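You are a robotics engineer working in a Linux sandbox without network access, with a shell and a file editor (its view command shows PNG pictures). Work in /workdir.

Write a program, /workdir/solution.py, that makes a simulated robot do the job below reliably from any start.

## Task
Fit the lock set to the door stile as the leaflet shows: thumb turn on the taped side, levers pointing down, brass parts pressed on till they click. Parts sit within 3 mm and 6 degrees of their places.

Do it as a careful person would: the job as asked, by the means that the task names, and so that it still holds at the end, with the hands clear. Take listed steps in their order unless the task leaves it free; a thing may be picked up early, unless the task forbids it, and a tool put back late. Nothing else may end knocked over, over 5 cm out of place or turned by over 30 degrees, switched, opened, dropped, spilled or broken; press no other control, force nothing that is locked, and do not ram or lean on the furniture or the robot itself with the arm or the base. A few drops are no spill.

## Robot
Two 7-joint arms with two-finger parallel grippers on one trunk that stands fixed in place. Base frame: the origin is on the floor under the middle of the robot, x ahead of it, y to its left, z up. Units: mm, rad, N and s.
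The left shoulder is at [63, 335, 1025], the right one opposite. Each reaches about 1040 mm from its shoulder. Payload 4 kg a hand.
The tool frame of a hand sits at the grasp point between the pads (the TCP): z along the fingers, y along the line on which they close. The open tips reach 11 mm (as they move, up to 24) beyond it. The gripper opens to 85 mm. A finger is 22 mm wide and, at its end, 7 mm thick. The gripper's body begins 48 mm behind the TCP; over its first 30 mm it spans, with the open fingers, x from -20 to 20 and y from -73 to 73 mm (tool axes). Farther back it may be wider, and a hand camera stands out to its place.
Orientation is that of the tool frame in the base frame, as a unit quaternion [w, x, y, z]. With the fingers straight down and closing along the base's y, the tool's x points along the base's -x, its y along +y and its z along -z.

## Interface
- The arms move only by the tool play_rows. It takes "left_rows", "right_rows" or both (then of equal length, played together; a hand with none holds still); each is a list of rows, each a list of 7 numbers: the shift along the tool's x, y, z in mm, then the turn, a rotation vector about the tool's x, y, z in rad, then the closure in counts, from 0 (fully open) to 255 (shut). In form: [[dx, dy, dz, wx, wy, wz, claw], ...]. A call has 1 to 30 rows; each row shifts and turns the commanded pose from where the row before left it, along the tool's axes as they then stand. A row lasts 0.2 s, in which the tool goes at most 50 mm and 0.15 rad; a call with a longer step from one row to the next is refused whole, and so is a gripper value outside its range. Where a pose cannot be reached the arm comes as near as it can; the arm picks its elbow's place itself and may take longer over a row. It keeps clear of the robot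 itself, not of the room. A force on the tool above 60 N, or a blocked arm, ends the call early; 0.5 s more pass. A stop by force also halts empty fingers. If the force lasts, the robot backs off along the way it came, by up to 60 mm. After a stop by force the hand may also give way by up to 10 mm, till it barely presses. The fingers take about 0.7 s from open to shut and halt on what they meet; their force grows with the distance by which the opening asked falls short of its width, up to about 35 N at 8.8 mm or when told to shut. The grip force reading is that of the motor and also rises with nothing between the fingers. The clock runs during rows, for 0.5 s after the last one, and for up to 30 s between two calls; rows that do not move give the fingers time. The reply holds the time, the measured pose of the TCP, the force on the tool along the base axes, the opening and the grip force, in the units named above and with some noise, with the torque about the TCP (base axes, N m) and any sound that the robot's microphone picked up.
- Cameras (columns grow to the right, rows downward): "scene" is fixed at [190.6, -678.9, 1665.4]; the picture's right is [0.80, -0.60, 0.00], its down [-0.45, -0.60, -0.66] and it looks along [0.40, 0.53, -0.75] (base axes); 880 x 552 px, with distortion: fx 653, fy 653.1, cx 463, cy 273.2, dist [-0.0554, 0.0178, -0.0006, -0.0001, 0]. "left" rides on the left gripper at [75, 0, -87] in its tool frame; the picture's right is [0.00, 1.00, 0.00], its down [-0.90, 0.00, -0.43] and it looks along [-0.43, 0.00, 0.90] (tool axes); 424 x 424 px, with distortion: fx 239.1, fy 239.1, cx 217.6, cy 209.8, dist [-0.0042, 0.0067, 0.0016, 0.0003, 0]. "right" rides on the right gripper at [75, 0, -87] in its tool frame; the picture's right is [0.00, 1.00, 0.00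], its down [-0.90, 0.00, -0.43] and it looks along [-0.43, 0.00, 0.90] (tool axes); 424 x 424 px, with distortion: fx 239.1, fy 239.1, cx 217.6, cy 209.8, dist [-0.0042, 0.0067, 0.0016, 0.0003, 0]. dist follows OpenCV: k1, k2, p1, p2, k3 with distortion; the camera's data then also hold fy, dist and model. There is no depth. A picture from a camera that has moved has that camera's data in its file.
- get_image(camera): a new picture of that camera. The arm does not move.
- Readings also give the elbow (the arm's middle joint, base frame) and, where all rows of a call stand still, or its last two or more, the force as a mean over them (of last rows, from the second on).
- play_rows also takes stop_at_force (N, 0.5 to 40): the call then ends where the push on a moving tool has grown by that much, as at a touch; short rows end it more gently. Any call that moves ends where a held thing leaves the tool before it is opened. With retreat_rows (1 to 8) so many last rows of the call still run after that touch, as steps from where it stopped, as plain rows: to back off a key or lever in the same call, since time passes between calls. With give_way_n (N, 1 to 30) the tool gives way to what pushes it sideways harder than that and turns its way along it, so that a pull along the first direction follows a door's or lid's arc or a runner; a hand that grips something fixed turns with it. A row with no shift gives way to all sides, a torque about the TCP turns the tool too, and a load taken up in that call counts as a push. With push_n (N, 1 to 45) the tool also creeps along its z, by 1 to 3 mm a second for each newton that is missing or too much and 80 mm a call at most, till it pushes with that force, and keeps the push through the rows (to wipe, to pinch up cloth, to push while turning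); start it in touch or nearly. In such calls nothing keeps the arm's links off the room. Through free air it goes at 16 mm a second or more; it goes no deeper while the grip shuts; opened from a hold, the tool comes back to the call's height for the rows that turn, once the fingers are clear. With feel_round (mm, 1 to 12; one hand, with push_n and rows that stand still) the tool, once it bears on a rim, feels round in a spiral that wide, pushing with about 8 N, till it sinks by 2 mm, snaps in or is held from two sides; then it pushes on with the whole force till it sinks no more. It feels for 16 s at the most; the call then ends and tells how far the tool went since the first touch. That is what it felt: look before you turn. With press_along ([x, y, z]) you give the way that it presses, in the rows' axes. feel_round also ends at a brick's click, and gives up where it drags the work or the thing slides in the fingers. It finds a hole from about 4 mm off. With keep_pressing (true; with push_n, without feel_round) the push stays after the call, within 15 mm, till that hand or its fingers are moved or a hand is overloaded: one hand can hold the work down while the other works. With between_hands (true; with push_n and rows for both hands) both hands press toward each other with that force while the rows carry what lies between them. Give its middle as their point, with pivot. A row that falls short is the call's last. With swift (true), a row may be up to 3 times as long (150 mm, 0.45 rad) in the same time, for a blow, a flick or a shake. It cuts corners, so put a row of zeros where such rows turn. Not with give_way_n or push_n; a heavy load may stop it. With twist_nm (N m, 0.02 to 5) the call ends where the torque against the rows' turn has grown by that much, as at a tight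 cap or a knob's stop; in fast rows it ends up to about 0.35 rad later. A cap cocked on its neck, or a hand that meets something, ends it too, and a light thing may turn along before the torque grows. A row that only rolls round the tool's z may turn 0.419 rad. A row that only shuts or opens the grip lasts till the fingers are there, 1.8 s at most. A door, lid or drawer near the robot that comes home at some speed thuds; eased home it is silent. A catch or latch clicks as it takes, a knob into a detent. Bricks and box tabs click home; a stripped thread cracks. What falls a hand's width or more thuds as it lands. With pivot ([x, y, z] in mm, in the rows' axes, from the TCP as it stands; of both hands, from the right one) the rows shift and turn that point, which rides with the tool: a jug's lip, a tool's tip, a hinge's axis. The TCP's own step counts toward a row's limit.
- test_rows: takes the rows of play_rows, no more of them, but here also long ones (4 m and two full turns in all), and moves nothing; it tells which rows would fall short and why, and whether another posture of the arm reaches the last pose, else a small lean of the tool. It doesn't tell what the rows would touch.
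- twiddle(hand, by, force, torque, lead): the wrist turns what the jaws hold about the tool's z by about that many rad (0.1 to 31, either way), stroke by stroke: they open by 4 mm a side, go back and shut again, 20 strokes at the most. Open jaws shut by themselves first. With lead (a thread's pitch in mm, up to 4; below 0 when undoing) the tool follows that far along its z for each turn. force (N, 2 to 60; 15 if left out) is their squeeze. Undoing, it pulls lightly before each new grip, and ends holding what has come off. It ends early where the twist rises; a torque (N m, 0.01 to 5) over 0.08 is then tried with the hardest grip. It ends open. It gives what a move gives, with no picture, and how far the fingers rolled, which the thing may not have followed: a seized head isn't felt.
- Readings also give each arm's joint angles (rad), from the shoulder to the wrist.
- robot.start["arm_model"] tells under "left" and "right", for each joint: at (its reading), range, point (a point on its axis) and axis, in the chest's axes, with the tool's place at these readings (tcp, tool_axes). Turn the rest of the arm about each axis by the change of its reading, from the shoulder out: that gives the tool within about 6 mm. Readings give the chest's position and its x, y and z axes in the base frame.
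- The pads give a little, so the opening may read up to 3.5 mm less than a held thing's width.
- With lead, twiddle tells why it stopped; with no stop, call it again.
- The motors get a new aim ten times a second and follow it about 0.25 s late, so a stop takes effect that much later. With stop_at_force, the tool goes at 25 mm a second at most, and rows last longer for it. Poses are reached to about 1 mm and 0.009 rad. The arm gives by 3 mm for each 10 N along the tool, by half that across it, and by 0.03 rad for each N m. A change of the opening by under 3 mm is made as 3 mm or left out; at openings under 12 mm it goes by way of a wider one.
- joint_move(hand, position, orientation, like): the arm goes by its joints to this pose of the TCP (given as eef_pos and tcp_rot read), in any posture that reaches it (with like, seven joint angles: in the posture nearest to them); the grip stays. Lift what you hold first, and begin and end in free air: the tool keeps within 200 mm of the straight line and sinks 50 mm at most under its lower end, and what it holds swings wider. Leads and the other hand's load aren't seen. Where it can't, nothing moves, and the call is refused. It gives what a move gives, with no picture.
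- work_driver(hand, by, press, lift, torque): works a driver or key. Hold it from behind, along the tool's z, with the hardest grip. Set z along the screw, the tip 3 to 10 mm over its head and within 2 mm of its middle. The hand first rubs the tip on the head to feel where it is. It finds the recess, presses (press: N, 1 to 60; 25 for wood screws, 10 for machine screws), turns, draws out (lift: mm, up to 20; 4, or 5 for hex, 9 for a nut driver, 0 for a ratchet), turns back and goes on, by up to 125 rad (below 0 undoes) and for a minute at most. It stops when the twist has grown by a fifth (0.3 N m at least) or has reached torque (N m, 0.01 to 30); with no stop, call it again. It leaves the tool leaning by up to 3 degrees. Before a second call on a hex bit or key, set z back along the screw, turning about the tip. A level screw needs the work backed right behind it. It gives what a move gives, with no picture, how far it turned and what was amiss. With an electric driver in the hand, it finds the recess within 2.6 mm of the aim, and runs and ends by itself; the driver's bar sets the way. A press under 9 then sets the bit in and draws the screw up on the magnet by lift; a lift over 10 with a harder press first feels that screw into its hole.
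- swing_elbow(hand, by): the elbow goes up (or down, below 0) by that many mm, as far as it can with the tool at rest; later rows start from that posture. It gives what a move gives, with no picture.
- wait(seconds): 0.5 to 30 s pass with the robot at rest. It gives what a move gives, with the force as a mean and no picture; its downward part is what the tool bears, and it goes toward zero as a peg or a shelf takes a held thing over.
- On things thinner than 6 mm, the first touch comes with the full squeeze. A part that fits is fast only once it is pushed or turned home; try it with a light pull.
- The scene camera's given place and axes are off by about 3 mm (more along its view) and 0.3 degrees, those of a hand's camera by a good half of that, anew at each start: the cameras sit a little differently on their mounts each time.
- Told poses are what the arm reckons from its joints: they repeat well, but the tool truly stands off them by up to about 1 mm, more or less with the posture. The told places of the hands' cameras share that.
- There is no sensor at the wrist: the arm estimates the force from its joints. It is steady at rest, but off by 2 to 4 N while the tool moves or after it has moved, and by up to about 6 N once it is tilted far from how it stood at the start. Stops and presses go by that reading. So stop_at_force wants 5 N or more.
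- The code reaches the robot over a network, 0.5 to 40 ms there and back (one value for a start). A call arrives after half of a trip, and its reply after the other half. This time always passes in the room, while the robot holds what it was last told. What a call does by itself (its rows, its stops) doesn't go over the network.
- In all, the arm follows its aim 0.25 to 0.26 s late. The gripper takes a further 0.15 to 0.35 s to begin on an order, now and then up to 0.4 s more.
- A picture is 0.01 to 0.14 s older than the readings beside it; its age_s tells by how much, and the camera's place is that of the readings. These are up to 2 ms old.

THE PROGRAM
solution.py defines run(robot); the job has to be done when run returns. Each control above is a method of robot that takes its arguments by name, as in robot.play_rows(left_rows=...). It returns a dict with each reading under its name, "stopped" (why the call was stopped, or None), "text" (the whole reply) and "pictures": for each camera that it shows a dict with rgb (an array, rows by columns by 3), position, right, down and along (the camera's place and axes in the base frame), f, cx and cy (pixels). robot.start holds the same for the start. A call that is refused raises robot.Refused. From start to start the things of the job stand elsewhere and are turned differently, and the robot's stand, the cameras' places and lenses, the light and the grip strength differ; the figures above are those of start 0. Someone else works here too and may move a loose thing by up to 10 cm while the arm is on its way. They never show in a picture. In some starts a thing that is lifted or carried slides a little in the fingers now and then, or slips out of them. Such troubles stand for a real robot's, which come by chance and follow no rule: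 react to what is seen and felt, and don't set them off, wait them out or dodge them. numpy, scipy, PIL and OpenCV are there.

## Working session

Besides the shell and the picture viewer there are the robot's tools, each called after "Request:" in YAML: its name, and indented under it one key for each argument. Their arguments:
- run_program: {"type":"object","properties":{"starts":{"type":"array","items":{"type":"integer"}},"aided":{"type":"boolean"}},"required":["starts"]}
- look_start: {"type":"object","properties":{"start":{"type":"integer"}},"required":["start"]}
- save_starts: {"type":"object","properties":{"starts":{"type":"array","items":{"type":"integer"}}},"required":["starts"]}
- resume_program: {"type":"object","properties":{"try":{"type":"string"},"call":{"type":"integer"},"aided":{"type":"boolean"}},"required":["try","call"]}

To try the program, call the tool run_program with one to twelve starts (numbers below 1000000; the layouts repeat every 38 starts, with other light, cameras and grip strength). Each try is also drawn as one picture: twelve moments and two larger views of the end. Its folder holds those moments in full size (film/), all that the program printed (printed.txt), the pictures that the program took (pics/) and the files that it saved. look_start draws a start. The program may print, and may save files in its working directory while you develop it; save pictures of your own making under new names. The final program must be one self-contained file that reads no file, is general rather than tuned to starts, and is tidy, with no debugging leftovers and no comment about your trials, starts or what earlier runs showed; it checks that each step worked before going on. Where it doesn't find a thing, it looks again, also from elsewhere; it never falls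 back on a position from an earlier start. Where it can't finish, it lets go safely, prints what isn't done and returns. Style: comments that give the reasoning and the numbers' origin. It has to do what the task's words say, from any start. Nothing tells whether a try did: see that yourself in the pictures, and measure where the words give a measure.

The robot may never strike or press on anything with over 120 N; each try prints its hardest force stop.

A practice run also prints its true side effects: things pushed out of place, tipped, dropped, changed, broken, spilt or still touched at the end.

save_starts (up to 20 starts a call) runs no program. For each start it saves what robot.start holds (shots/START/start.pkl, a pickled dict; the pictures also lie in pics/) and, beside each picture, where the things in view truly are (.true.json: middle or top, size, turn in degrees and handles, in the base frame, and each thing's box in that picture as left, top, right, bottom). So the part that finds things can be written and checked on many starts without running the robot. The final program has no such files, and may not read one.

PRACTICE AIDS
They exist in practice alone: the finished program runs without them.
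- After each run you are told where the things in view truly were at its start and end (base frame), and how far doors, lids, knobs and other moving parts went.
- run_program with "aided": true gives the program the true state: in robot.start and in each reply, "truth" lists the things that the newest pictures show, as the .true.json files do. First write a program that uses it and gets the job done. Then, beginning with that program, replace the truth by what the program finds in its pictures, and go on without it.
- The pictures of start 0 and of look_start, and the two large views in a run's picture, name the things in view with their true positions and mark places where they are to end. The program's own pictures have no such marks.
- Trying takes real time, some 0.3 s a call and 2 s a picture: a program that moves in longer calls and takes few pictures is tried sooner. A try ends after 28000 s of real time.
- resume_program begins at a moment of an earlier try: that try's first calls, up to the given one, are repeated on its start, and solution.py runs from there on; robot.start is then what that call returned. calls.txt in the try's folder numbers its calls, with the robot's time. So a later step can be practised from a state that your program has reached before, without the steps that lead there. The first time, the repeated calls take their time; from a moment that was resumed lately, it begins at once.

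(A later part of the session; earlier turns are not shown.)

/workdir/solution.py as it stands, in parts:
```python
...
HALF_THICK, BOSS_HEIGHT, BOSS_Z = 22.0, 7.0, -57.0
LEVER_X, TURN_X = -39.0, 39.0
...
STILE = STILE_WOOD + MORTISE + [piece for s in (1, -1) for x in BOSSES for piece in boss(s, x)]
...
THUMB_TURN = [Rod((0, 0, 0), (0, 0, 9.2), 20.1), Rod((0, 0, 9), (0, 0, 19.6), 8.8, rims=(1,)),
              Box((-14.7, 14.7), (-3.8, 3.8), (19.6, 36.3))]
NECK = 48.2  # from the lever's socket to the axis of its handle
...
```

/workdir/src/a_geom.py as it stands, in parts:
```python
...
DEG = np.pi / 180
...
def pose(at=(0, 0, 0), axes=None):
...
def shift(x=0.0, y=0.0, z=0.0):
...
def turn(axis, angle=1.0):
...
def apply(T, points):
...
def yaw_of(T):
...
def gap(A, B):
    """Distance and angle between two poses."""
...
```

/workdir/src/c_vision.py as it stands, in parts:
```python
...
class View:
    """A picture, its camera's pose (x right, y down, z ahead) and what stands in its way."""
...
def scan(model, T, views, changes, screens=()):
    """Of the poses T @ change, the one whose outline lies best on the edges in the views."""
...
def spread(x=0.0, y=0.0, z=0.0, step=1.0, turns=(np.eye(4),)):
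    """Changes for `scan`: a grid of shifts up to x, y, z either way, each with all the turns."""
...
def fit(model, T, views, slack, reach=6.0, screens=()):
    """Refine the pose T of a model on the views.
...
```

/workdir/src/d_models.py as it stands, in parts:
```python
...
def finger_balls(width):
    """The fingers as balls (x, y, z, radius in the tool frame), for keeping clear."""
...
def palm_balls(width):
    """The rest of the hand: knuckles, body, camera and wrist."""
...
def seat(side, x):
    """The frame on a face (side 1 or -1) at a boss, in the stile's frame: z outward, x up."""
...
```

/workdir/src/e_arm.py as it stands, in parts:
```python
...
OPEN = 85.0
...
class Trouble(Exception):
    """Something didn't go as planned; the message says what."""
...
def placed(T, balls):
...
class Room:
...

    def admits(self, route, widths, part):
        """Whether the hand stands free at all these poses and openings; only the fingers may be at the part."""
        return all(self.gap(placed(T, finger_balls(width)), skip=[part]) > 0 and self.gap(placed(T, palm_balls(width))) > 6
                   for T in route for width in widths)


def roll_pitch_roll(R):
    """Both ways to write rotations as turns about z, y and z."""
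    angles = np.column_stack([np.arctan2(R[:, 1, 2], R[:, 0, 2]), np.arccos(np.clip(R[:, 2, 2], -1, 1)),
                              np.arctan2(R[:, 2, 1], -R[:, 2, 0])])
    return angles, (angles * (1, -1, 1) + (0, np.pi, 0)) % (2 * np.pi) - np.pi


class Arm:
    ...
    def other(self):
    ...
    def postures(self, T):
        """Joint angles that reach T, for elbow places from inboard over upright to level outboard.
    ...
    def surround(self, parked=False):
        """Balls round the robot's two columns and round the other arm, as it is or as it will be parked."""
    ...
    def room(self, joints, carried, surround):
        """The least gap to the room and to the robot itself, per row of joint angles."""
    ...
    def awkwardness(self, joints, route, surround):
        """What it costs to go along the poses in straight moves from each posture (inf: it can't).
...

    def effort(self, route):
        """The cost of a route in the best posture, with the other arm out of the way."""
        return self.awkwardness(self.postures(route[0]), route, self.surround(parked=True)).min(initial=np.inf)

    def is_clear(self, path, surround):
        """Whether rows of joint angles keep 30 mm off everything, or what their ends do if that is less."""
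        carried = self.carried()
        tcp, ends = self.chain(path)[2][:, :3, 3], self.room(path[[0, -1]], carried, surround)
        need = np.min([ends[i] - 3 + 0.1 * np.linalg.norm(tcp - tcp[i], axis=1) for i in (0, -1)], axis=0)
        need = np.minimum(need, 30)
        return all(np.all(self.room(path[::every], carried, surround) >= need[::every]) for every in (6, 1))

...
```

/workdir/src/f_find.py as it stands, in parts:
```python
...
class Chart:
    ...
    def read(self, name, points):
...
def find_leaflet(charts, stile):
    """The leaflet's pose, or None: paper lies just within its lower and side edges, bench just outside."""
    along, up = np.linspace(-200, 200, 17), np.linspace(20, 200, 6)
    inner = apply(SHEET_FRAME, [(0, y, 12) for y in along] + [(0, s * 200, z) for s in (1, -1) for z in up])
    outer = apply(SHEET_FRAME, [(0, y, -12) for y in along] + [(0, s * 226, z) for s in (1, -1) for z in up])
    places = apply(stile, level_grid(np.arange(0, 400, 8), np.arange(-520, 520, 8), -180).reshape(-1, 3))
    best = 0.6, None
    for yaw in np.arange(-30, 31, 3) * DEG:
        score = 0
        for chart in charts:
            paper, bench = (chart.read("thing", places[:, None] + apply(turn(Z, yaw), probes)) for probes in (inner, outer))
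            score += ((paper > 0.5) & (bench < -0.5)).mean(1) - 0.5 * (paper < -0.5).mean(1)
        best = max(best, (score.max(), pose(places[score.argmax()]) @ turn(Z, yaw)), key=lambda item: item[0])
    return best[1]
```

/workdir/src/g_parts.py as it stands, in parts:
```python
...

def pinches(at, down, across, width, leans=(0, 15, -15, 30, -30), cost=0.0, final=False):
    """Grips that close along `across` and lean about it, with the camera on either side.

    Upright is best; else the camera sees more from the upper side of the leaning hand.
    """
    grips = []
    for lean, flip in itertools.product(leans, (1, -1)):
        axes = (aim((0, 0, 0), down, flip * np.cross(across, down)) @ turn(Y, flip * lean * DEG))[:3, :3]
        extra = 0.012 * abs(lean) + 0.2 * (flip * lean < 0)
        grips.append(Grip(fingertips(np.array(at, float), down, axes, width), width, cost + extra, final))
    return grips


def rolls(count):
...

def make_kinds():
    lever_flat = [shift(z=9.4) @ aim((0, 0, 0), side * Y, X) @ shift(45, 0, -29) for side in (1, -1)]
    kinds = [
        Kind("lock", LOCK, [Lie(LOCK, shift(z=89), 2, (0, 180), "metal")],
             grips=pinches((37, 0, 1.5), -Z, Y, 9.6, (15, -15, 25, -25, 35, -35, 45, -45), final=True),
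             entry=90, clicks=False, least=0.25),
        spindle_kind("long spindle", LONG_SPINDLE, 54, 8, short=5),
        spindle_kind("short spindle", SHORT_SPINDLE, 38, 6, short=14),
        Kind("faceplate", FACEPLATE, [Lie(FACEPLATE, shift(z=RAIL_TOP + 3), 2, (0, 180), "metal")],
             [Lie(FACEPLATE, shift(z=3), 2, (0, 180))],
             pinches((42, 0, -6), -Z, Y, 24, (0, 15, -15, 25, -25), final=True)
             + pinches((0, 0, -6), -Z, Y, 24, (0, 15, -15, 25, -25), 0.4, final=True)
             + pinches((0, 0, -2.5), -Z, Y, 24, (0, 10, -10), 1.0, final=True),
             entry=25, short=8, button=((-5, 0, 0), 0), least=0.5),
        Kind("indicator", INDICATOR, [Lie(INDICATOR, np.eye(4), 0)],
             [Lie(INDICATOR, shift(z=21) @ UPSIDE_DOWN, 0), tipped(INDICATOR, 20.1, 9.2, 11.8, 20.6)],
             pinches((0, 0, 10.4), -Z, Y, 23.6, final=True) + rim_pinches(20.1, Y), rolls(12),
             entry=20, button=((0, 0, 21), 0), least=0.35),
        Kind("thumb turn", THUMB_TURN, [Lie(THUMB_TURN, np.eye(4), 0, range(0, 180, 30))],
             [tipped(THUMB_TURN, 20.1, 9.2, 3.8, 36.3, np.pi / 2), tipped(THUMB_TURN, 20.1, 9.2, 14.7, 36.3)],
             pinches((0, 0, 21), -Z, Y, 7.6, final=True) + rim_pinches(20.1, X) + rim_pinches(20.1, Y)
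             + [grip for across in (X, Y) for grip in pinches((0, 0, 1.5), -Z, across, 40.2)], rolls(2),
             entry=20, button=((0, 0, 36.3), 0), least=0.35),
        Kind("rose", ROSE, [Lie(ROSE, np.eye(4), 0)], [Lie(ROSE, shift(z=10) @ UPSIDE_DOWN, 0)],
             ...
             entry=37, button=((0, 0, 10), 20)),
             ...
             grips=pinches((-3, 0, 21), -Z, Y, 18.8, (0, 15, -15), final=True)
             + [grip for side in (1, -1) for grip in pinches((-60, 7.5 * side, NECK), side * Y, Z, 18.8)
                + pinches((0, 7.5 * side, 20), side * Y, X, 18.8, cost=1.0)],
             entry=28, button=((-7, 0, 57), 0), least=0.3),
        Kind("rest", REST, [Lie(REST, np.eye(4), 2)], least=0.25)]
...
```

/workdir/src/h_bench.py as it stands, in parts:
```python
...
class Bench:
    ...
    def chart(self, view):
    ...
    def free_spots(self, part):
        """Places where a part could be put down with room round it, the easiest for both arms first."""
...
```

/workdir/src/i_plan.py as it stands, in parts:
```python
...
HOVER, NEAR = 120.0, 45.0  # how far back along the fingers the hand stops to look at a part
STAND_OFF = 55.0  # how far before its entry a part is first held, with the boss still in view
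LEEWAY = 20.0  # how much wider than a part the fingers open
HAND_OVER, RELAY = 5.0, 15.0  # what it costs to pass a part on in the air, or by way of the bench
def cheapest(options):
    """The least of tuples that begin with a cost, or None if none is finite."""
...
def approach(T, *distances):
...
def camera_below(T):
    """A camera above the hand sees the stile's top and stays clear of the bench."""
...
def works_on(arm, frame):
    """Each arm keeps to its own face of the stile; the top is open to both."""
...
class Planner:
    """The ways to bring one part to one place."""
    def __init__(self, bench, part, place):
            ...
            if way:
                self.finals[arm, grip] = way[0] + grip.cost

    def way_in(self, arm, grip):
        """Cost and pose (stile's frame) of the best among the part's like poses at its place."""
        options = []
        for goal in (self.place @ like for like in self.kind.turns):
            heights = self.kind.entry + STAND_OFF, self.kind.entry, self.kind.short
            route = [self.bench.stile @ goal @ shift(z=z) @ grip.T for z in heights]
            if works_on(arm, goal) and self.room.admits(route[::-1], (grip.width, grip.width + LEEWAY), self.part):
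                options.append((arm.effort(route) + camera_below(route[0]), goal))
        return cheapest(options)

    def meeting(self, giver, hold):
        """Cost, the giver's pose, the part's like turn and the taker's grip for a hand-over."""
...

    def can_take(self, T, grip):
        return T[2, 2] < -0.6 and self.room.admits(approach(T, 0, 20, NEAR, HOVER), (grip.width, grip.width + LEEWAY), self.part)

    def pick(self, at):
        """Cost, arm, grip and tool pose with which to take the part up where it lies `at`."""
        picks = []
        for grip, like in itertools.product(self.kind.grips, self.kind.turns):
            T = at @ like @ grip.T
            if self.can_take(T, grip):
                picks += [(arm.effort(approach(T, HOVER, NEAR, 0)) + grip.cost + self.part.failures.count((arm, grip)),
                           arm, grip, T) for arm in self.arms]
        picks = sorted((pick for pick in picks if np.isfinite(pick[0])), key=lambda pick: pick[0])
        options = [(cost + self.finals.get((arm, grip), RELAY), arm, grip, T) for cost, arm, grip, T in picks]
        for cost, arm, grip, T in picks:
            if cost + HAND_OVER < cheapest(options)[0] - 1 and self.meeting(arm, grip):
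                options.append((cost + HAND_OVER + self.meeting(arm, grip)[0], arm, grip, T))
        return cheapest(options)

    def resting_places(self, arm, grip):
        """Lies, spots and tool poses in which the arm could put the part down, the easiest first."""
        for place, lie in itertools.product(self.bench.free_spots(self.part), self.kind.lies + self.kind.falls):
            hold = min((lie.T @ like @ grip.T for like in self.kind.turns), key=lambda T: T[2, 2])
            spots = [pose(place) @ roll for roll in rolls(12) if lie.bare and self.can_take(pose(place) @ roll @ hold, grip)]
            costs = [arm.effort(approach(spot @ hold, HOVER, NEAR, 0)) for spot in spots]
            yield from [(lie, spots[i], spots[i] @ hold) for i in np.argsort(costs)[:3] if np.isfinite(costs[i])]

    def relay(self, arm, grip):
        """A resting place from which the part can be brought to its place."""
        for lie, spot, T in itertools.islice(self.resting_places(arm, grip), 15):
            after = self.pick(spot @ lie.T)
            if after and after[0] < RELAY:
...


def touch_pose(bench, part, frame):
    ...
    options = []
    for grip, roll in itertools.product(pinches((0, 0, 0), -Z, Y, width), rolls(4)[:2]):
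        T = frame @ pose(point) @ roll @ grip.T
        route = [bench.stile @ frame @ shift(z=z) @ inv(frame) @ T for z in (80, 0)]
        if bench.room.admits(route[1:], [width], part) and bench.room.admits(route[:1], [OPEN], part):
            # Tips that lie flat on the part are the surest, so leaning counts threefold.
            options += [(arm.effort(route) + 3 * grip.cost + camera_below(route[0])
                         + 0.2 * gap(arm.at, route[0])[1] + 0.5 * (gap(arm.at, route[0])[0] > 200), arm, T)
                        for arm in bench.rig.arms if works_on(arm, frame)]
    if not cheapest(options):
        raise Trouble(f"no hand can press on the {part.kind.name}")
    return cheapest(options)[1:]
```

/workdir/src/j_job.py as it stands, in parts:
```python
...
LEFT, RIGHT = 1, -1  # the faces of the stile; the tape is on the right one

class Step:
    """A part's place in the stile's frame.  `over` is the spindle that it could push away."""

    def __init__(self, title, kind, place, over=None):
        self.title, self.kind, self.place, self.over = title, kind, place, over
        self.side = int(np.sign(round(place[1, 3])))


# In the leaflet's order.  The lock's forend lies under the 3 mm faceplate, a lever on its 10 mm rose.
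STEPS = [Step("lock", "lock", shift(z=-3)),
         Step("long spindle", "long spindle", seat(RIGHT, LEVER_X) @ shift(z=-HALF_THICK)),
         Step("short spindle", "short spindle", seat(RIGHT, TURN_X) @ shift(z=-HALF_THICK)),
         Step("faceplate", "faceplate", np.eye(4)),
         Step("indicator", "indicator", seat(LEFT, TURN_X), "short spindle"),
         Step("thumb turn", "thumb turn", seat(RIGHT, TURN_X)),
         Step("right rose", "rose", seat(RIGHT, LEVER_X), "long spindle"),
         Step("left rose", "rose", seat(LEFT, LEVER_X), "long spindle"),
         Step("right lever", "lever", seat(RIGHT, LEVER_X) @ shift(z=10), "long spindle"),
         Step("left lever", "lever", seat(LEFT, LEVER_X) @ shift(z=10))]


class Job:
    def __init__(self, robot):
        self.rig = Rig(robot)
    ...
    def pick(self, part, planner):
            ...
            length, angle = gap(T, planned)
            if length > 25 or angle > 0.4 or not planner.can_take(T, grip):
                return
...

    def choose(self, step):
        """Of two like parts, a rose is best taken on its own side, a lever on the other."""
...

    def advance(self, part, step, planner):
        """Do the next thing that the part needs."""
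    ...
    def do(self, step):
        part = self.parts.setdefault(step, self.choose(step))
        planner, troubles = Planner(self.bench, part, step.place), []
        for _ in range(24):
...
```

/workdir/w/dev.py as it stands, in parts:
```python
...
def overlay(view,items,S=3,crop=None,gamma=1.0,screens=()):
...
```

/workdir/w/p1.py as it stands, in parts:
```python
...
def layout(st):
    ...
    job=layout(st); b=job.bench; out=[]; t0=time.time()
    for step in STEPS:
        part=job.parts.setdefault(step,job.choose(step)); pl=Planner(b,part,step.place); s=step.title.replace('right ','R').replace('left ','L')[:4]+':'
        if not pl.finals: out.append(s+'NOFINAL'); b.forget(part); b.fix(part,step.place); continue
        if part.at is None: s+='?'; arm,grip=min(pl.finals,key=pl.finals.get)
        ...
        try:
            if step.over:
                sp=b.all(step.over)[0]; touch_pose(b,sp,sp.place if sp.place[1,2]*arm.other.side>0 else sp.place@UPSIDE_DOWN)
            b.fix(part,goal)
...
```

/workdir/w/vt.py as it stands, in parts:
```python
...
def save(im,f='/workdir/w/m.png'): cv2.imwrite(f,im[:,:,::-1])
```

View /workdir/w/m.png

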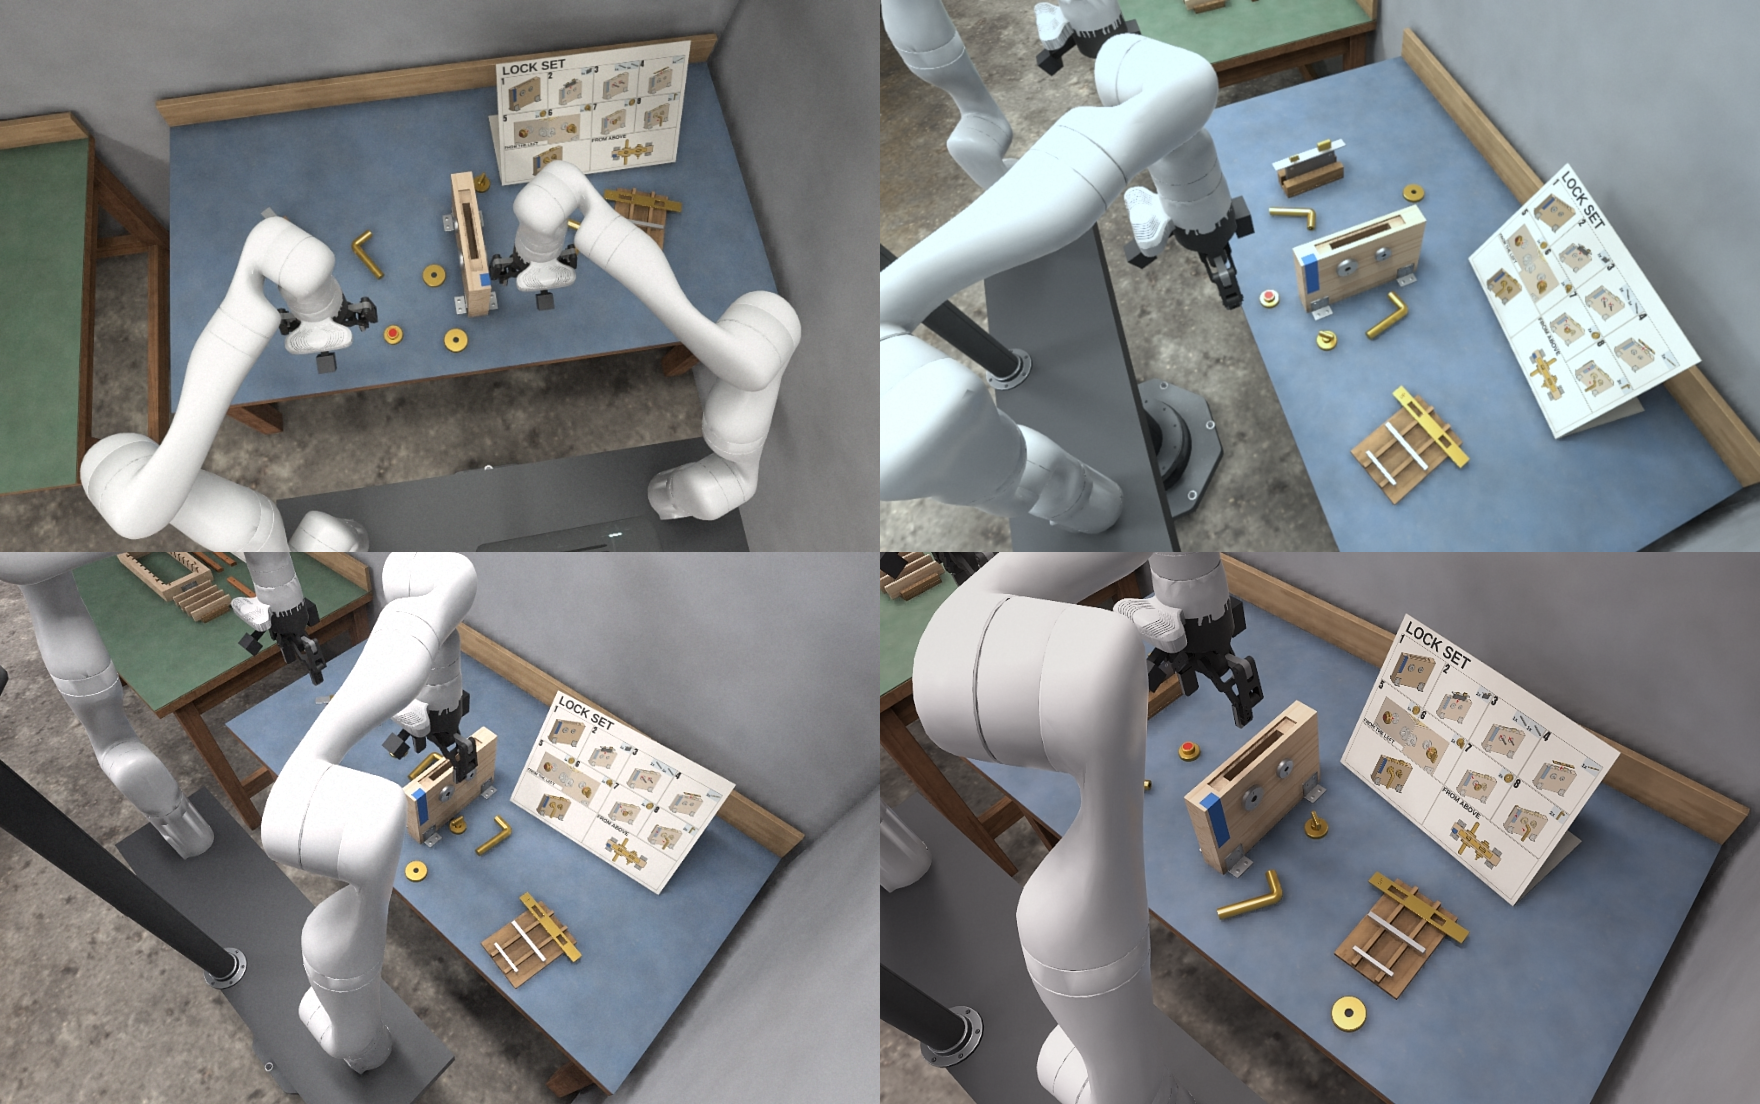

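```bash
cd /workdir && python3 - <<'EOF'
p='src/g_parts.py'; s=open(p).read()
s=s.replace("def pinches(at, down, across, width, leans=(0, 15, -15, 30, -30), cost=0.0, final=False):","def pinches(at, down, across, width, leans=(0, 15, -15, 30, -30, 45, -45), cost=0.0, final=False):")
s=s.replace("extra = 0.012 * abs(lean) + 0.2 * (flip * lean < 0)","extra = 0.012 * abs(lean) + 0.5 * (abs(lean) > 40) + 0.2 * (flip * lean < 0)")
s=s.replace("[grip for across in (X, Y) for grip in pinches((0, 0, 1.5), -Z, across, 40.2)], rolls(2),","[grip for roll in rolls(12)[:6] for grip in pinches((0, 0, 1.8), -Z, roll[:3, 0], 40.2)], rolls(2),")
old=s[s.index('             + [grip for side in (1, -1) for grip in pinches((-60'):s.index('             entry=28')]
new='''             + [grip for side in (1, -1) for grip in lever_pinches(side * Y)],
'''
s=s.replace(old,new)
s=s.replace('''def make_kinds():''','''def lever_pinches(down):
    """Grips on a lever that lies flat: on its handle, also a little askew as that is round, or on its neck."""
    grips = pinches(NECK * Z - 60 * X + 7.5 * down, down, Z, 18.8) + pinches(20 * Z + 7.5 * down, down, X, 18.8, cost=1.0)
    for askew in (turn(X, a * DEG) for a in (14, -14)):
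        grips += pinches(NECK * Z - 70 * X + 3 * apply(askew, down), apply(askew, down), askew[:3, 2], 18.8, cost=1.5)
    return grips


def make_kinds():''')
open(p,'w').write(s)

p='src/e_arm.py'; s=open(p).read()
old=s[s.index('    def effort('):s.index('    def is_clear(')]
new='''    def effort(self, route):
        """The cost of a route in the best posture, with the other arm parked; reaching across counts too."""
        across = max(-self.side * route[0][1, 3] - 100, 0) / 300
        return self.awkwardness(self.postures(route[0]), route, self.surround(parked=True)).min(initial=np.inf) + across

'''
s=s.replace(old,new); open(p,'w').write(s)

p='src/j_job.py'; s=open(p).read()
old=s[s.index('class Step:'):s.index('class Job:')]
new='''class Step:
    """A part's place in the stile's frame, its number in the leaflet and the spindle that it goes over."""

    def __init__(self, number, title, place, over=None):
        self.number, self.title, self.place, self.over = number, title, place, over
        self.side = int(np.sign(round(place[1, 3])))
        self.kind = title.removeprefix("left ").removeprefix("right ")


# The lock's forend lies under the 3 mm faceplate, a lever on its 10 mm rose.
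STEPS = [Step(2, "lock", shift(z=-3)),
         Step(3, "long spindle", seat(RIGHT, LEVER_X) @ shift(z=-HALF_THICK)),
         Step(3, "short spindle", seat(RIGHT, TURN_X) @ shift(z=-HALF_THICK)),
         Step(4, "faceplate", np.eye(4)),
         Step(5, "indicator", seat(LEFT, TURN_X), "short spindle"),
         Step(6, "thumb turn", seat(RIGHT, TURN_X), "short spindle"),
         Step(7, "right rose", seat(RIGHT, LEVER_X), "long spindle"),
         Step(7, "left rose", seat(LEFT, LEVER_X), "long spindle"),
         Step(8, "right lever", seat(RIGHT, LEVER_X) @ shift(z=10), "long spindle"),
         Step(8, "left lever", seat(LEFT, LEVER_X) @ shift(z=10), "long spindle")]


'''
s=s.replace(old,new)
s=s.replace('''        if step.over:
            self.back_up''','''        if step.over and not any(other.over == step.over and other.side != step.side and other.kind != "rose"
                                 and self.parts[other].done for other in STEPS):
            self.back_up''')
old=s[s.index('    def choose('):s.index('    def advance(')]
new='''    def share_out(self):
        """Of two like parts, a rose is best taken on its own side, a lever on the other."""
        for step in STEPS:
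            side = -step.side if step.kind == "lever" else step.side
            spare = [part for part in self.bench.all(step.kind) if part not in self.parts.values()]
            self.parts[step] = max(spare, key=lambda part: 0 if part.at is None else side * (part.at - self.bench.stile)[1, 3])

    def next_step(self):
        """In the leaflet's order; within one of its numbers, first the part that lies nearest the stile,
        before the other one is in the way."""
        def order(step):
            at = self.parts[step].at
            return step.number, 0 if at is None else np.linalg.norm((at - self.bench.stile)[:2, 3])
        return min((step for step in STEPS if not self.parts[step].done), key=order, default=None)

'''
s=s.replace(old,new)
s=s.replace("        part = self.parts.setdefault(step, self.choose(step))\n","        part = self.parts[step]\n")
s=s.replace('''        for step in STEPS:
            job.do(step)
''','''        job.share_out()
        while job.next_step():
            job.do(job.next_step())
''')
open(p,'w').write(s)
p='w/p1.py'; s=open(p).read()
s=s.replace('''    for step in STEPS:
        part=job.parts.setdefault(step,job.choose(step));''','''    job.share_out()
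    while job.next_step():
        step=job.next_step(); part=job.parts[step]; part.done=True;''')
open(p,'w').write(s)
EOF
cd w && (python3 p1.py $(seq 0 18) > p1a.txt 2>&1 & python3 p1.py $(seq 19 37) > p1b.txt 2>&1; wait); cat p1a.txt p1b.txt
```

```text
0 [ 670. -100.]  lock:l1.0 long:r0.9 shor:r0.9 face:r0.6 indi:l0.8 thum:r0.8!no hand can press on the short spindle Lros:l4.9 Rros:r0.8 Rlev:l5.6 Llev:r5.4!no hand can press on the long spindle t9
1 [670.  50.]  lock:l0.8 shor:r0.9 long:r1.6 face:r0.8 indi:l0.8 thum:r0.8!no hand can press on the short spindle Rros:r0.8 Lros:l0.8 Rlev:l5.5 Llev:r5.4!no hand can press on the long spindle t9
2 [620. -50.]  lock:l0.8 shor:r0.9 long:r0.9 face:r0.6 indi:l0.8 thum:r0.4!no hand can press on the short spindle Rros:r0.8 Lros:l0.4 Rlev:l5.4 Llev:r5.4!no hand can press on the long spindle t11
3 [ 520. -300.]  lock:r0.7 long:r0.9 shor:r0.9 face:r0.3 indi:l1.3 thum:r0.8!no hand can press on the short spindle Rros:r0.8 Lros:r15.2>l1.0 Rlev:l5.4 Llev:r5.9!no hand can press on the long spindle t15
4 [620. -50.]  lock:l0.8 long:r0.9 shor:r1.1 face:r0.6 indi:l0.6 thum:r0.8!no hand can press on the short spindle Rros:r0.8 Lros:l0.8 Llev:r5.6 Rlev:l5.4!no hand can press on the long spindle t9
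5 [620.   0.]  lock:l0.6 shor:r0.9 long:r1.3 face:r0.6 indi:l0.8 thum:NOPICK!no hand can press on the short spindle Lros:l0.8 Rros:r0.8 Rlev:l5.5 Llev:r5.4!no hand can press on the long spindle t8
6 [ 670. -100.]  lock:l1.0 long:r0.9 shor:r0.9 face:r0.6 indi:l0.8 thum:r0.8!no hand can press on the short spindle Rros:l15.4>r0.8 Lros:l1.8 Llev:r7.3 Rlev:l5.6!no hand can press on the long spindle t11
7 [620.   0.]  lock:l0.6 shor:r0.9 long:r0.9 face:r0.6 indi:l0.8 thum:r0.8!no hand can press on the short spindle Rros:r0.8 Lros:l0.8 Rlev:l5.5 Llev:r5.4!no hand can press on the long spindle t9
8 [670.  50.]  lock:l0.8 shor:r0.9 long:r1.9 face:r0.8 indi:l0.8 thum:r0.8!no hand can press on the short spindle Rros:r0.8 Lros:l0.8 Llev:r5.6 Rlev:l5.5!no hand can press on the long spindle t10
9 [ 520. -100.]  lock:l0.6 long:r0.9 shor:r0.9 face:r0.3 indi:l0.8 thum:r0.8!no hand can press on the short spindle Lros:l0.8 Rros:r0.8 Llev:r8.3 Rlev:l5.4!no hand can press on the long spindle t10
10 [570.   0.]  lock:l0.6 long:r0.9 shor:r0.9 face:r0.5 indi:l0.8 thum:r0.8!no hand can press on the short spindle Lros:l0.8 Rros:r1.2 Rlev:l5.6 Llev:r5.4!no hand can press on the long spindle t10
11 [570.  50.]  lock:l0.6 shor:r0.9 long:r0.9 face:r0.6 indi:l0.8 thum:r0.8!no hand can press on the short spindle Lros:l0.8 Rros:r0.8 Llev:r5.7 Rlev:l5.6!no hand can press on the long spindle t10
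12 [620.   0.]  lock:l0.6 shor:r0.9 long:r0.9 face:r0.6 indi:l0.8 thum:r0.8!no hand can press on the short spindle Lros:l0.8 Rros:r0.8 Rlev:l5.5 Llev:r7.5!no hand can press on the long spindle t10
13 [ 670. -100.]  lock:l1.0 shor:r0.9 long:r0.9 face:r0.6 indi:l0.8 thum:r0.8!no hand can press on the short spindle Rros:r0.8 Lros:l0.8 Rlev:l5.4 Llev:r5.4!no hand can press on the long spindle t9
14 [570. -50.]  lock:l0.6 long:r0.9 shor:r0.9 face:r0.3 indi:l0.8 thum:r0.8!no hand can press on the short spindle Rros:r0.8 Lros:l0.8 Rlev:l5.8 Llev:r7.1!no hand can press on the long spindle t10
15 [570. 100.]  lock:l0.6 long:r0.9 shor:r0.9 face:r0.6 indi:l0.8 thum:r0.8!no hand can press on the short spindle Lros:l0.8 Rros:r1.1 Rlev:l5.8 Llev:r5.6!no hand can press on the long spindle t10
16 [570.  50.]  lock:l0.6 shor:r0.9 long:r0.9 face:r0.6 indi:l0.8 thum:r0.8!no hand can press on the short spindle Rros:r0.8 Lros:l0.8 Rlev:l5.6 Llev:r5.4!no hand can press on the long spindle t10
17 [ 520. -100.]  lock:l0.6 long:r1.9 shor:r2.6 face:r0.3 indi:l0.8 thum:r0.8!no hand can press on the short spindle Lros:l0.8 Rros:r0.8 Rlev:l5.4 Llev:r5.9!no hand can press on the long spindle t11
18 [ 570. -100.]  lock:l0.8 shor:r0.9 long:r0.9 face:r0.3 indi:l0.8 thum:r0.8!no hand can press on the short spindle Rros:r0.8 Lros:l0.7 Rlev:l5.4 Llev:r5.4!no hand can press on the long spindle t10
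19 [520.  50.]  lock:l0.6 long:r0.9 shor:l1.3 face:r0.3 indi:l1.2 thum:r0.8!no hand can press on the short spindle Rros:l15.6>r0.8 Lros:l0.8 Rlev:l5.8 Llev:r5.8!no hand can press on the long spindle t12
20 [570. -50.]  lock:l0.6 long:r0.9 shor:r0.9 face:r0.3 indi:l0.8 thum:r0.8!no hand can press on the short spindle Lros:l0.8 Rros:r0.8 Rlev:l5.4 Llev:r5.4!no hand can press on the long spindle t9
21 [570. -50.]  lock:l0.6 shor:r0.9 long:r1.0 face:r0.3 indi:l1.2 thum:r0.8!no hand can press on the short spindle Rros:r0.8 Lros:l0.8 Rlev:l5.4 Llev:r5.4!no hand can press on the long spindle t9
22 [670. -50.]  lock:l1.0 long:r0.9 shor:r0.9 face:r0.6 indi:l0.8 thum:r0.8!no hand can press on the short spindle Lros:l2.9 Rros:r0.8 Llev:r5.4 Rlev:l5.4!no hand can press on the long spindle t7
23 [ 570. -100.]  lock:l0.8 long:r0.9 shor:r0.9 face:r0.3 indi:l0.8 thum:r0.8!no hand can press on the short spindle Lros:l0.8 Rros:r0.8 Rlev:l5.4 Llev:r5.4!no hand can press on the long spindle t9
24 [620. -50.]  lock:l0.8 long:r0.9 shor:r0.9 face:r0.6 indi:l0.8 thum:r0.8!no hand can press on the short spindle Lros:l0.4 Rros:r0.8 Rlev:l5.4 Llev:r5.4!no hand can press on the long spindle t10
25 [520. -50.]  lock:l0.6 long:r0.9 shor:r1.7 face:r0.3 indi:l0.8 thum:r0.8!no hand can press on the short spindle Rros:r0.8 Lros:l0.8 Rlev:l5.8 Llev:r5.6!no hand can press on the long spindle t10
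26 [620. -50.]  lock:l0.8 shor:r0.9 long:r0.9 face:r0.6 indi:l0.8 thum:r0.8!no hand can press on the short spindle Lros:l0.8 Rros:r0.8 Rlev:l5.4 Llev:r5.4!no hand can press on the long spindle t8
27 [570.   0.]  lock:l0.6 shor:r0.9 long:r0.9 face:r0.5 indi:l0.8 thum:r0.8!no hand can press on the short spindle Lros:l0.8 Rros:r0.8 Rlev:l5.6 Llev:r5.4!no hand can press on the long spindle t11
28 [ 620. -100.]  lock:l1.0 long:r0.9 shor:r0.9 face:r0.5 indi:l1.1 thum:r0.4!no hand can press on the short spindle Rros:r0.8 Lros:l0.8 Rlev:l5.4 Llev:r5.4!no hand can press on the long spindle t10
29 [570.  50.]  lock:l0.6 long:r0.9 shor:r0.9 face:r0.6 indi:l0.8 thum:r0.8!no hand can press on the short spindle Rros:r0.8 Lros:l0.8 Rlev:l5.6 Llev:r5.4!no hand can press on the long spindle t9
30 [570. -50.]  lock:l0.6 long:r0.9 shor:r0.9 face:r0.3 indi:l0.8 thum:r16.0>r0.4!no hand can press on the short spindle Rros:r0.8 Lros:l0.8 Rlev:l5.4 Llev:r7.4!no hand can press on the long spindle t11
31 [570. 100.]  lock:l0.6 long:r0.9 shor:r0.9 face:r0.6 indi:l0.8 thum:r0.8!no hand can press on the short spindle Rros:r0.8 Lros:l0.8 Rlev:l5.8 Llev:r5.4!no hand can press on the long spindle t9
32 [620.  50.]  lock:l0.6 shor:r0.9 long:r1.0 face:r0.6 indi:l0.8 thum:r0.8!no hand can press on the short spindle Rros:r4.0 Lros:l0.8 Rlev:l5.5 Llev:r7.4!no hand can press on the long spindle t8
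33 [ 620. -100.]  lock:l1.0 long:r0.9 shor:r0.9 face:r0.5 indi:l0.8 thum:r0.9!no hand can press on the short spindle Rros:r0.8 Lros:l0.8 Llev:r5.4 Rlev:l5.4!no hand can press on the long spindle t9
34 [570.   0.]  lock:l0.6 shor:r0.9 long:r0.9 face:r0.5 indi:l0.8 thum:r0.8!no hand can press on the short spindle Rros:r0.8 Lros:l0.8 Llev:r5.4 Rlev:l5.6!no hand can press on the long spindle t10
35 [ 620. -100.]  lock:l1.1 shor:r0.9 long:r1.9 face:r0.6 indi:l0.4 thum:r1.2!no hand can press on the short spindle Lros:l1.1 Rros:r0.8 Rlev:l5.4 Llev:r5.4!no hand can press on the long spindle t9
36 [620. 100.]  lock:l0.6 long:r0.9 shor:r0.9 face:r6.8 indi:l0.8 thum:r0.8!no hand can press on the short spindle Lros:l1.1 Rros:r0.8 Llev:r5.4 Rlev:l5.5!no hand can press on the long spindle t10
37 [ 620. -100.]  lock:l1.0 shor:r0.9 long:r1.9 face:r0.5 indi:l0.8 thum:r0.8!no hand can press on the short spindle Lros:l3.5 Rros:r0.8 Rlev:l5.4 Llev:r5.4!no hand can press on the long spindle t11
```

```bash
cd /workdir/w && sed -i 's/            if step.over:/            if step.kind in ("indicator","rose"):/' p1.py && cat > p2.py <<'EOF'
from p1 import *
job=layout(5); b=job.bench; job.share_out(); step=STEPS[5]; part=job.parts[step]; pl=Planner(b,part,step.place)
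print(b.leaflet[:3,3],yaw_of(b.leaflet)/DEG); R=b.rig.arms[1]
for grip,like in itertools.product(part.kind.grips,part.kind.turns):
    T=part.at@like@grip.T
    if T[2,2]<-.6:
        q=R.postures(T)
        if len(q):
            g={k if isinstance(k,str) else k.kind.name:b.room.gap(placed(T,palm_balls(grip.width+20)),skip=[j for j in b.room.things if j is not k]) for k in b.room.things}
            k=min(g,key=g.get)
            if g[k]>-5: print(T[:3,2],T[:3,0],grip.width,k,round(g[k]),pl.can_take(T,grip),len(q),R.effort(approach(T,120,45,0)),R.room(q,WRIST_BALLS,R.surround(True)).max())
EOF
python3 p2.py
```

```text
[ 796. -304.  740.] 0.0
```

```bash
cd /workdir/w && sed -i 's/if g\[k\]>-5:/if g[k]>-25:/' p2.py && python3 p2.py; python3 - <<'EOF'
from p1 import *
job=layout(5); b=job.bench
sv=View(b.rig.reading['pictures']['scene'])
save(overlay(sv,[(LEAFLET,b.leaflet),(STILE,b.stile),(THUMB_TURN,b.all('thumb turn')[0].at)],S=3,crop=20))
EOF
```

```text
[ 796. -304.  740.] 0.0
[ 0.4   0.59 -0.71] [-0.4  -0.59 -0.71] 40.2 leaflet -9 False 7 0.0 124.9505016766297
[ 0.4   0.59 -0.71] [0.4  0.59 0.71] 40.2 leaflet -9 False 7 0.0 124.94981827639458
[ 0.4   0.59 -0.71] [0.4  0.59 0.71] 40.2 leaflet -9 False 7 0.0 124.94981827639427
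[ 0.4   0.59 -0.71] [-0.4  -0.59 -0.71] 40.2 leaflet -9 False 7 0.0 124.9505016766297
[ 0.28  0.41 -0.87] [0.48 0.72 0.5 ] 40.2 leaflet -7 False 7 0.0 100.70959229046801
[ 0.28  0.41 -0.87] [-0.48 -0.72 -0.5 ] 40.2 leaflet -7 False 7 0.0 100.70820727085788
[ 0.28  0.41 -0.87] [-0.48 -0.72 -0.5 ] 40.2 leaflet -7 False 7 0.0 100.70820727085766
[ 0.28  0.41 -0.87] [0.48 0.72 0.5 ] 40.2 leaflet -7 False 7 0.0 100.70959229046807
[ 0.4   0.59 -0.71] [0.4  0.59 0.71] 40.2 leaflet -6 False 7 0.0 127.64470096628557
[ 0.4   0.59 -0.71] [-0.4  -0.59 -0.71] 40.2 leaflet -6 False 7 0.0 127.64466594004742
[ 0.4   0.59 -0.71] [-0.4  -0.59 -0.71] 40.2 leaflet -6 False 7 0.0 127.64466594004745
[ 0.4   0.59 -0.71] [0.4  0.59 0.71] 40.2 leaflet -6 False 7 0.0 127.6447009662854
[ 0.26 -0.02 -0.97] [ 0.96 -0.07  0.26] 40.2 fixed -6 False 7 1.8533226555809206 35.30993167812035
[ 0.26 -0.02 -0.97] [ 0.96 -0.07  0.26] 40.2 fixed -6 False 7 1.8533226555809497 35.30993167812062
[ 0.5  -0.03 -0.87] [ 0.86 -0.06  0.5 ] 40.2 fixed -12 False 7 inf 13.169485280712202
[ 0.5  -0.03 -0.87] [ 0.86 -0.06  0.5 ] 40.2 fixed -12 False 7 inf 13.169485280712408
[ 0.23  0.11 -0.97] [0.87 0.42 0.26] 40.2 leaflet -7 False 7 0.7779906617179262 52.023860362222635
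[ 0.23  0.11 -0.97] [-0.87 -0.42 -0.26] 40.2 leaflet -7 False 2 1.7550773394631434 52.01909931194568
[ 0.23  0.11 -0.97] [-0.87 -0.42 -0.26] 40.2 leaflet -7 False 2 1.7550773394631392 52.01909931194588
[ 0.23  0.11 -0.97] [0.87 0.42 0.26] 40.2 leaflet -7 False 7 0.7779906617179191 52.023860362222266
[ 0.45  0.22 -0.87] [0.78 0.38 0.5 ] 40.2 fixed -14 False 7 0.48319342781605656 57.90665374616259
[ 0.45  0.22 -0.87] [-0.78 -0.38 -0.5 ] 40.2 fixed -14 False 6 0.4834898784967527 57.90541188554576
[ 0.45  0.22 -0.87] [-0.78 -0.38 -0.5 ] 40.2 fixed -14 False 6 0.4834898784967743 57.905411885545874
[ 0.45  0.22 -0.87] [0.78 0.38 0.5 ] 40.2 fixed -14 False 7 0.48319342781606794 57.90665374616272
[ 0.64  0.31 -0.71] [0.64 0.31 0.71] 40.2 fixed -8 False 5 0.0 70.12168115835757
[ 0.64  0.31 -0.71] [-0.64 -0.31 -0.71] 40.2 fixed -8 False 5 0.0 70.12141368913002
[ 0.64  0.31 -0.71] [-0.64 -0.31 -0.71] 40.2 fixed -8 False 5 0.0 70.12141368913038
[ 0.64  0.31 -0.71] [0.64 0.31 0.71] 40.2 fixed -8 False 5 0.0 70.1216811583579
```

View /workdir/w/m.png

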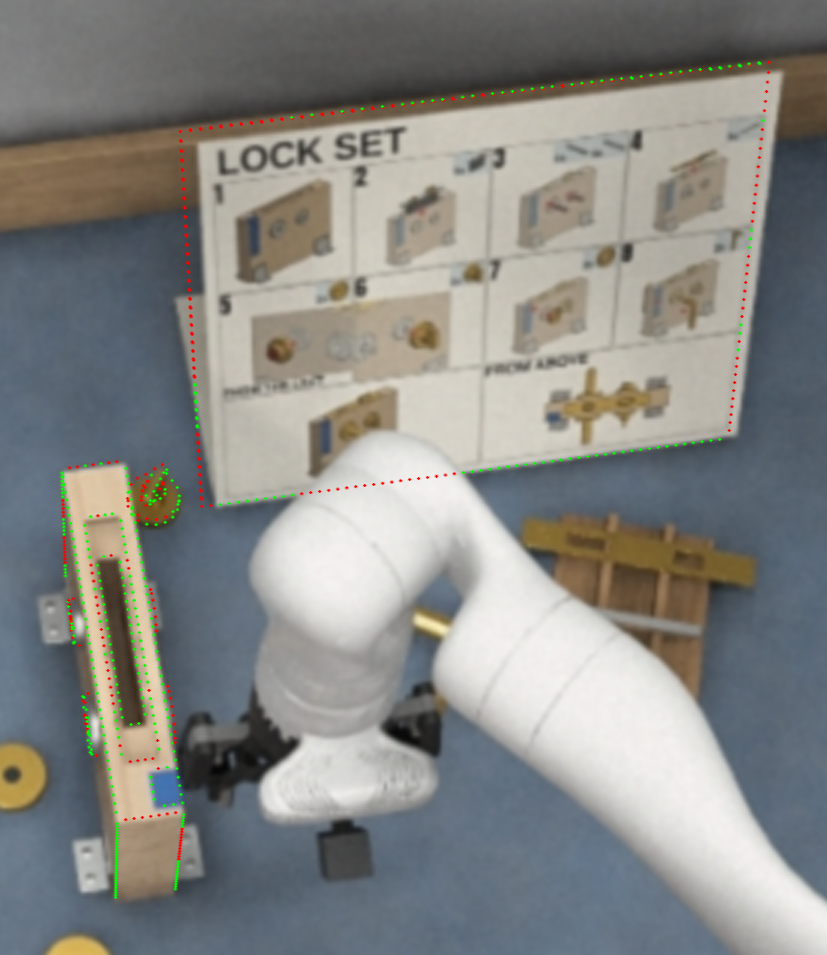

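```bash
cd /workdir && python3 - <<'EOF'
p='src/e_arm.py'; s=open(p).read()
old=s[s.index('    def admits('):s.index('def roll_pitch_roll')]
new='''    def tightness(self, route, widths, part):
        """What it costs to have the hand at these poses and openings; inf where it would touch anything.

        Only the fingers may be at the part, and they may come close to other things too.
        """
        least = 10.0
        for T, width in itertools.product(route, widths):
            least = min(least, self.gap(placed(T, palm_balls(width))))
            if least < 0 or self.gap(placed(T, finger_balls(width)), skip=[part]) < 0:
                return np.inf
        return 0.3 * (10 - least)


'''
s=s.replace(old,new); open(p,'w').write(s)

p='src/i_plan.py'; s=open(p).read()
old=s[s.index('    def way_in('):s.index('    def meeting(')]
new='''    def way_in(self, arm, grip):
        """Cost and pose (stile's frame) of the best among the part's like poses at its place."""
        options = []
        for goal in (self.place @ like for like in self.kind.turns):
            heights = self.kind.entry + STAND_OFF, self.kind.entry, self.kind.short
            route = [self.bench.stile @ goal @ shift(z=z) @ grip.T for z in heights]
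            if works_on(arm, goal):
                options.append((self.cost(arm, route, grip) + camera_below(route[0]), goal))
        return cheapest(options)

'''
s=s.replace(old,new)
s=s.replace('''    def way_in(self''','''    def cost(self, arm, route, grip):
        tightness = self.room.tightness(route[::-1], (grip.width + LEEWAY, grip.width), self.part)
        return tightness + arm.effort(route) if np.isfinite(tightness) else np.inf

    def way_down(self, arm, T, grip):
        """The cost of going down to a pose on the bench, which a hand does at 50 degrees off upright at most."""
        return self.cost(arm, approach(T, HOVER, 80, NEAR, 20, 0), grip) if T[2, 2] < -0.64 else np.inf

    def way_in(self''')
old=s[s.index('    def can_take('):s.index('    def relay(')]
new='''    def pick(self, at):
        """Cost, arm, grip and tool pose with which to take the part up where it lies `at`."""
        def least(arm, grip):
            onward = self.finals.get((arm, grip), HAND_OVER + min(self.finals.values()))
            return grip.cost + self.part.failures.count((arm, grip)) + onward

        options = [(np.inf,)]
        for arm, grip in sorted(itertools.product(self.arms, self.kind.grips), key=lambda pair: least(*pair)):
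            if least(arm, grip) > min(option[0] for option in options) - 0.1:
                break
            way = cheapest((self.way_down(arm, T, grip), T) for T in (at @ like @ grip.T for like in self.kind.turns))
            if way:
                cost = way[0] + least(arm, grip)
                if (arm, grip) not in self.finals:
                    cost += self.meeting(arm, grip)[0] if self.meeting(arm, grip) else RELAY - HAND_OVER
                options.append((cost, arm, grip, way[1]))
        return cheapest(options)

    def resting_places(self, arm, grip):
        """Lies, spots and tool poses in which the arm could put the part down, the easiest first."""
        for place, lie in itertools.product(self.bench.free_spots(self.part), self.kind.lies + self.kind.falls):
            hold = min((lie.T @ like @ grip.T for like in self.kind.turns), key=lambda T: T[2, 2])
            spots = [pose(place) @ roll for roll in rolls(12) if lie.bare]
            costs = [self.way_down(arm, spot @ hold, grip) for spot in spots]
            yield from [(lie, spots[i], spots[i] @ hold) for i in np.argsort(costs)[:3] if costs[i] < 2]

'''
s=s.replace(old,new)
old=s[s.index("        if bench.room.admits(route[1:]"):s.index("    if not cheapest(options):")]
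new='''        # Tips that lie flat on the part are the surest, so leaning counts threefold.
        cost = (bench.room.tightness(route[1:], [width], part) + bench.room.tightness(route[:1], [OPEN], part)
                + 3 * grip.cost + camera_below(route[0]))
        options += [(cost + arm.effort(route) + 0.2 * gap(arm.at, route[0])[1] + 0.5 * (gap(arm.at, route[0])[0] > 200), arm, T)
                    for arm in bench.rig.arms if works_on(arm, frame) and np.isfinite(cost)]
'''
s=s.replace(old,new)
s=s.replace("pinches((0, 0, 0), -Z, Y, width), rolls(4)[:2]","pinches((0, 0, 0), -Z, Y, width, (0, 15, -15, 30, -30)), rolls(4)[:2]")
s=s.replace('''            if way:
                self.finals[arm, grip] = way[0] + grip.cost
''','''            if way:
                self.finals[arm, grip] = way[0] + grip.cost
        if not self.finals:
            raise Trouble("no hand can get at its place")
''')
open(p,'w').write(s)

p='src/j_job.py'; s=open(p).read()
s=s.replace("or not planner.can_take(T, grip):","or np.isinf(planner.way_down(arm, T, grip)):")
open(p,'w').write(s)

p='src/g_parts.py'; s=open(p).read()
s=s.replace("rolls(12)[:6]","rolls(24)[:12]").replace("rolls(12),","rolls(24),")
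s=s.replace("leans=(0, 15, -15, 30, -30, 45, -45)","leans=(0, 12, -12, 23, -23, 34, -34, 45, -45)")
open(p,'w').write(s)

p='src/f_find.py'; s=open(p).read()
s=s.replace('''    return best[1]
''','''    if best[1] is None:
        return None
    views, screens = [chart.view for chart in charts], charts[0].screens
    T = scan(LEAFLET, best[1], views, spread(12, 12, 0, 2, [turn(Z, a * DEG) for a in (0, -1, 1, -2, 2)]), screens)
    return fit(LEAFLET, T, views, (4, 4, 0.5, 0.1, 1, 1), 3.0, screens)[0]
''')
open(p,'w').write(s)
EOF
cd w && (python3 p1.py $(seq 0 18) > p1a.txt 2>&1 & python3 p1.py $(seq 19 37) > p1b.txt 2>&1; wait); cat p1a.txt p1b.txt | awk '{o=$1; for(i=2;i<=NF;i++){ if ($i ~ /[:>][lr]([2-46-9]\.|[0-9][0-9])/ || $i ~ /NO|!|^t[0-9]|Err/) o=o" "$i}; print o}' | tr '\n' ';'
```

```text
0 Lros:l3.3 t12;1 t13;2 t11;3 Lros:r15.8>l0.9 Llev:r6.8 t21;4 t12;5 thum:NOPICK t13;6 Llev:r7.7 Rlev:l6.5 t14;7 t12;8 Llev:r6.1 t13;9 Llev:r9.1 t14;10 Rlev:l6.0 t13;11 Llev:r6.3 Rlev:l6.2 t15;12 Llev:r7.2 t12;13 t10;14 Rlev:l6.1 Llev:r7.2 t12;15 Rlev:l6.5 Llev:r6.1 t15;16 Rlev:l6.2 t13;17 shor:r2.6 Llev:r6.5 t14;18 t13;19 Rlev:l6.5 Llev:r7.2 t14;20 t12;21 t13;22 Lros:l2.6 t11;23 t13;24 t13;25 Rlev:l6.5 Llev:r6.1 t15;26 t12;27 Rlev:l6.0 t14;28 t12;29 Rlev:l6.2 t15;30 thum:r16.4>r0.4 Llev:r7.2 t12;31 Rlev:l6.5 t13;32 Rros:r4.0 Llev:r7.2 t13;33 t12;34 Rlev:l6.0 t13;35 t12;36 face:r7.2 t12;37 Lros:l2.3 t12;
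```

```bash
cd /workdir/w && sed -i 's/pl.can_take(T,grip)/pl.way_down(R,T,grip)/; s/if g\[k\]>-25:/if g[k]>-4:/' p2.py && python3 p2.py
```

```text
[ 796.62 -315.28  739.69] 0.039981620744171956
[ 0.22  0.32 -0.92] [0.51 0.76 0.39] 40.2 leaflet -3 inf 7 0.0 85.68359572321343
[ 0.22  0.32 -0.92] [-0.51 -0.76 -0.39] 40.2 leaflet -3 inf 7 0.0 85.68192076541985
[ 0.22  0.32 -0.92] [-0.51 -0.76 -0.39] 40.2 leaflet -3 inf 7 0.0 85.68192076541955
[ 0.22  0.32 -0.92] [0.51 0.76 0.39] 40.2 leaflet -3 inf 7 0.0 85.68359572321349
[ 0.18  0.53 -0.83] [0.27 0.78 0.56] 40.2 leaflet -4 inf 7 0.0 108.17799976602794
[ 0.18  0.53 -0.83] [-0.27 -0.78 -0.56] 40.2 leaflet -4 inf 7 0.0 108.17611174871593
[ 0.18  0.53 -0.83] [-0.27 -0.78 -0.56] 40.2 leaflet -4 inf 7 0.0 108.1761117487161
[ 0.18  0.53 -0.83] [0.27 0.78 0.56] 40.2 leaflet -4 inf 7 0.0 108.17799976602794
[ 0.38  0.07 -0.92] [0.9  0.18 0.39] 40.2 fixed -3 inf 7 1.261822977164036 38.44379344898179
[ 0.38  0.07 -0.92] [-0.9  -0.18 -0.39] 40.2 fixed -3 inf 5 1.2619406424805095 38.44349969533107
[ 0.38  0.07 -0.92] [-0.9  -0.18 -0.39] 40.2 fixed -3 inf 5 1.2619406424805135 38.44349969533096
[ 0.38  0.07 -0.92] [0.9  0.18 0.39] 40.2 fixed -3 inf 7 1.2618229771640115 38.443793448981836
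[ 0.53  0.46 -0.71] [0.53 0.46 0.71] 40.2 leaflet -3 inf 5 0.0 107.6742970842574
[ 0.53  0.46 -0.71] [-0.53 -0.46 -0.71] 40.2 leaflet -3 inf 5 0.0 107.67357438715715
[ 0.53  0.46 -0.71] [-0.53 -0.46 -0.71] 40.2 leaflet -3 inf 5 0.0 107.67357438715732
[ 0.53  0.46 -0.71] [0.53 0.46 0.71] 40.2 leaflet -3 inf 5 0.0 107.67429708425718
```

```bash
cd /workdir && sed -i 's/^LEEWAY = 20.0/LEEWAY = 12.0/' src/i_plan.py && cd w && python3 p1.py 5 30 6 36
```

```text
5 [620.   0.]  lock:l1.0 shor:r0.9 long:r1.3 face:r0.6 indi:l0.7 thum:NOPICK Lros:l0.9 Rros:r0.7 Rlev:l5.9 Llev:r5.8 t12
30 [570. -50.]  lock:l1.0 long:r0.9 shor:r0.9 face:r0.3 indi:l0.7 thum:r16.4>r0.4 Rros:r0.7 Lros:l0.7 Rlev:l5.8 Llev:r8.0 t12
6 [ 670. -100.]  lock:l1.0 long:r0.9 shor:r0.9 face:r0.6 indi:l0.7 thum:r0.7 Rros:r1.2 Lros:l1.2 Llev:r7.7 Rlev:l6.4 t14
36 [620. 100.]  lock:l1.0 long:r0.9 shor:r0.9 face:r7.2 indi:l0.7 thum:r0.7 Lros:l1.0 Rros:r0.7 Llev:r5.8 Rlev:l5.9 t14
```

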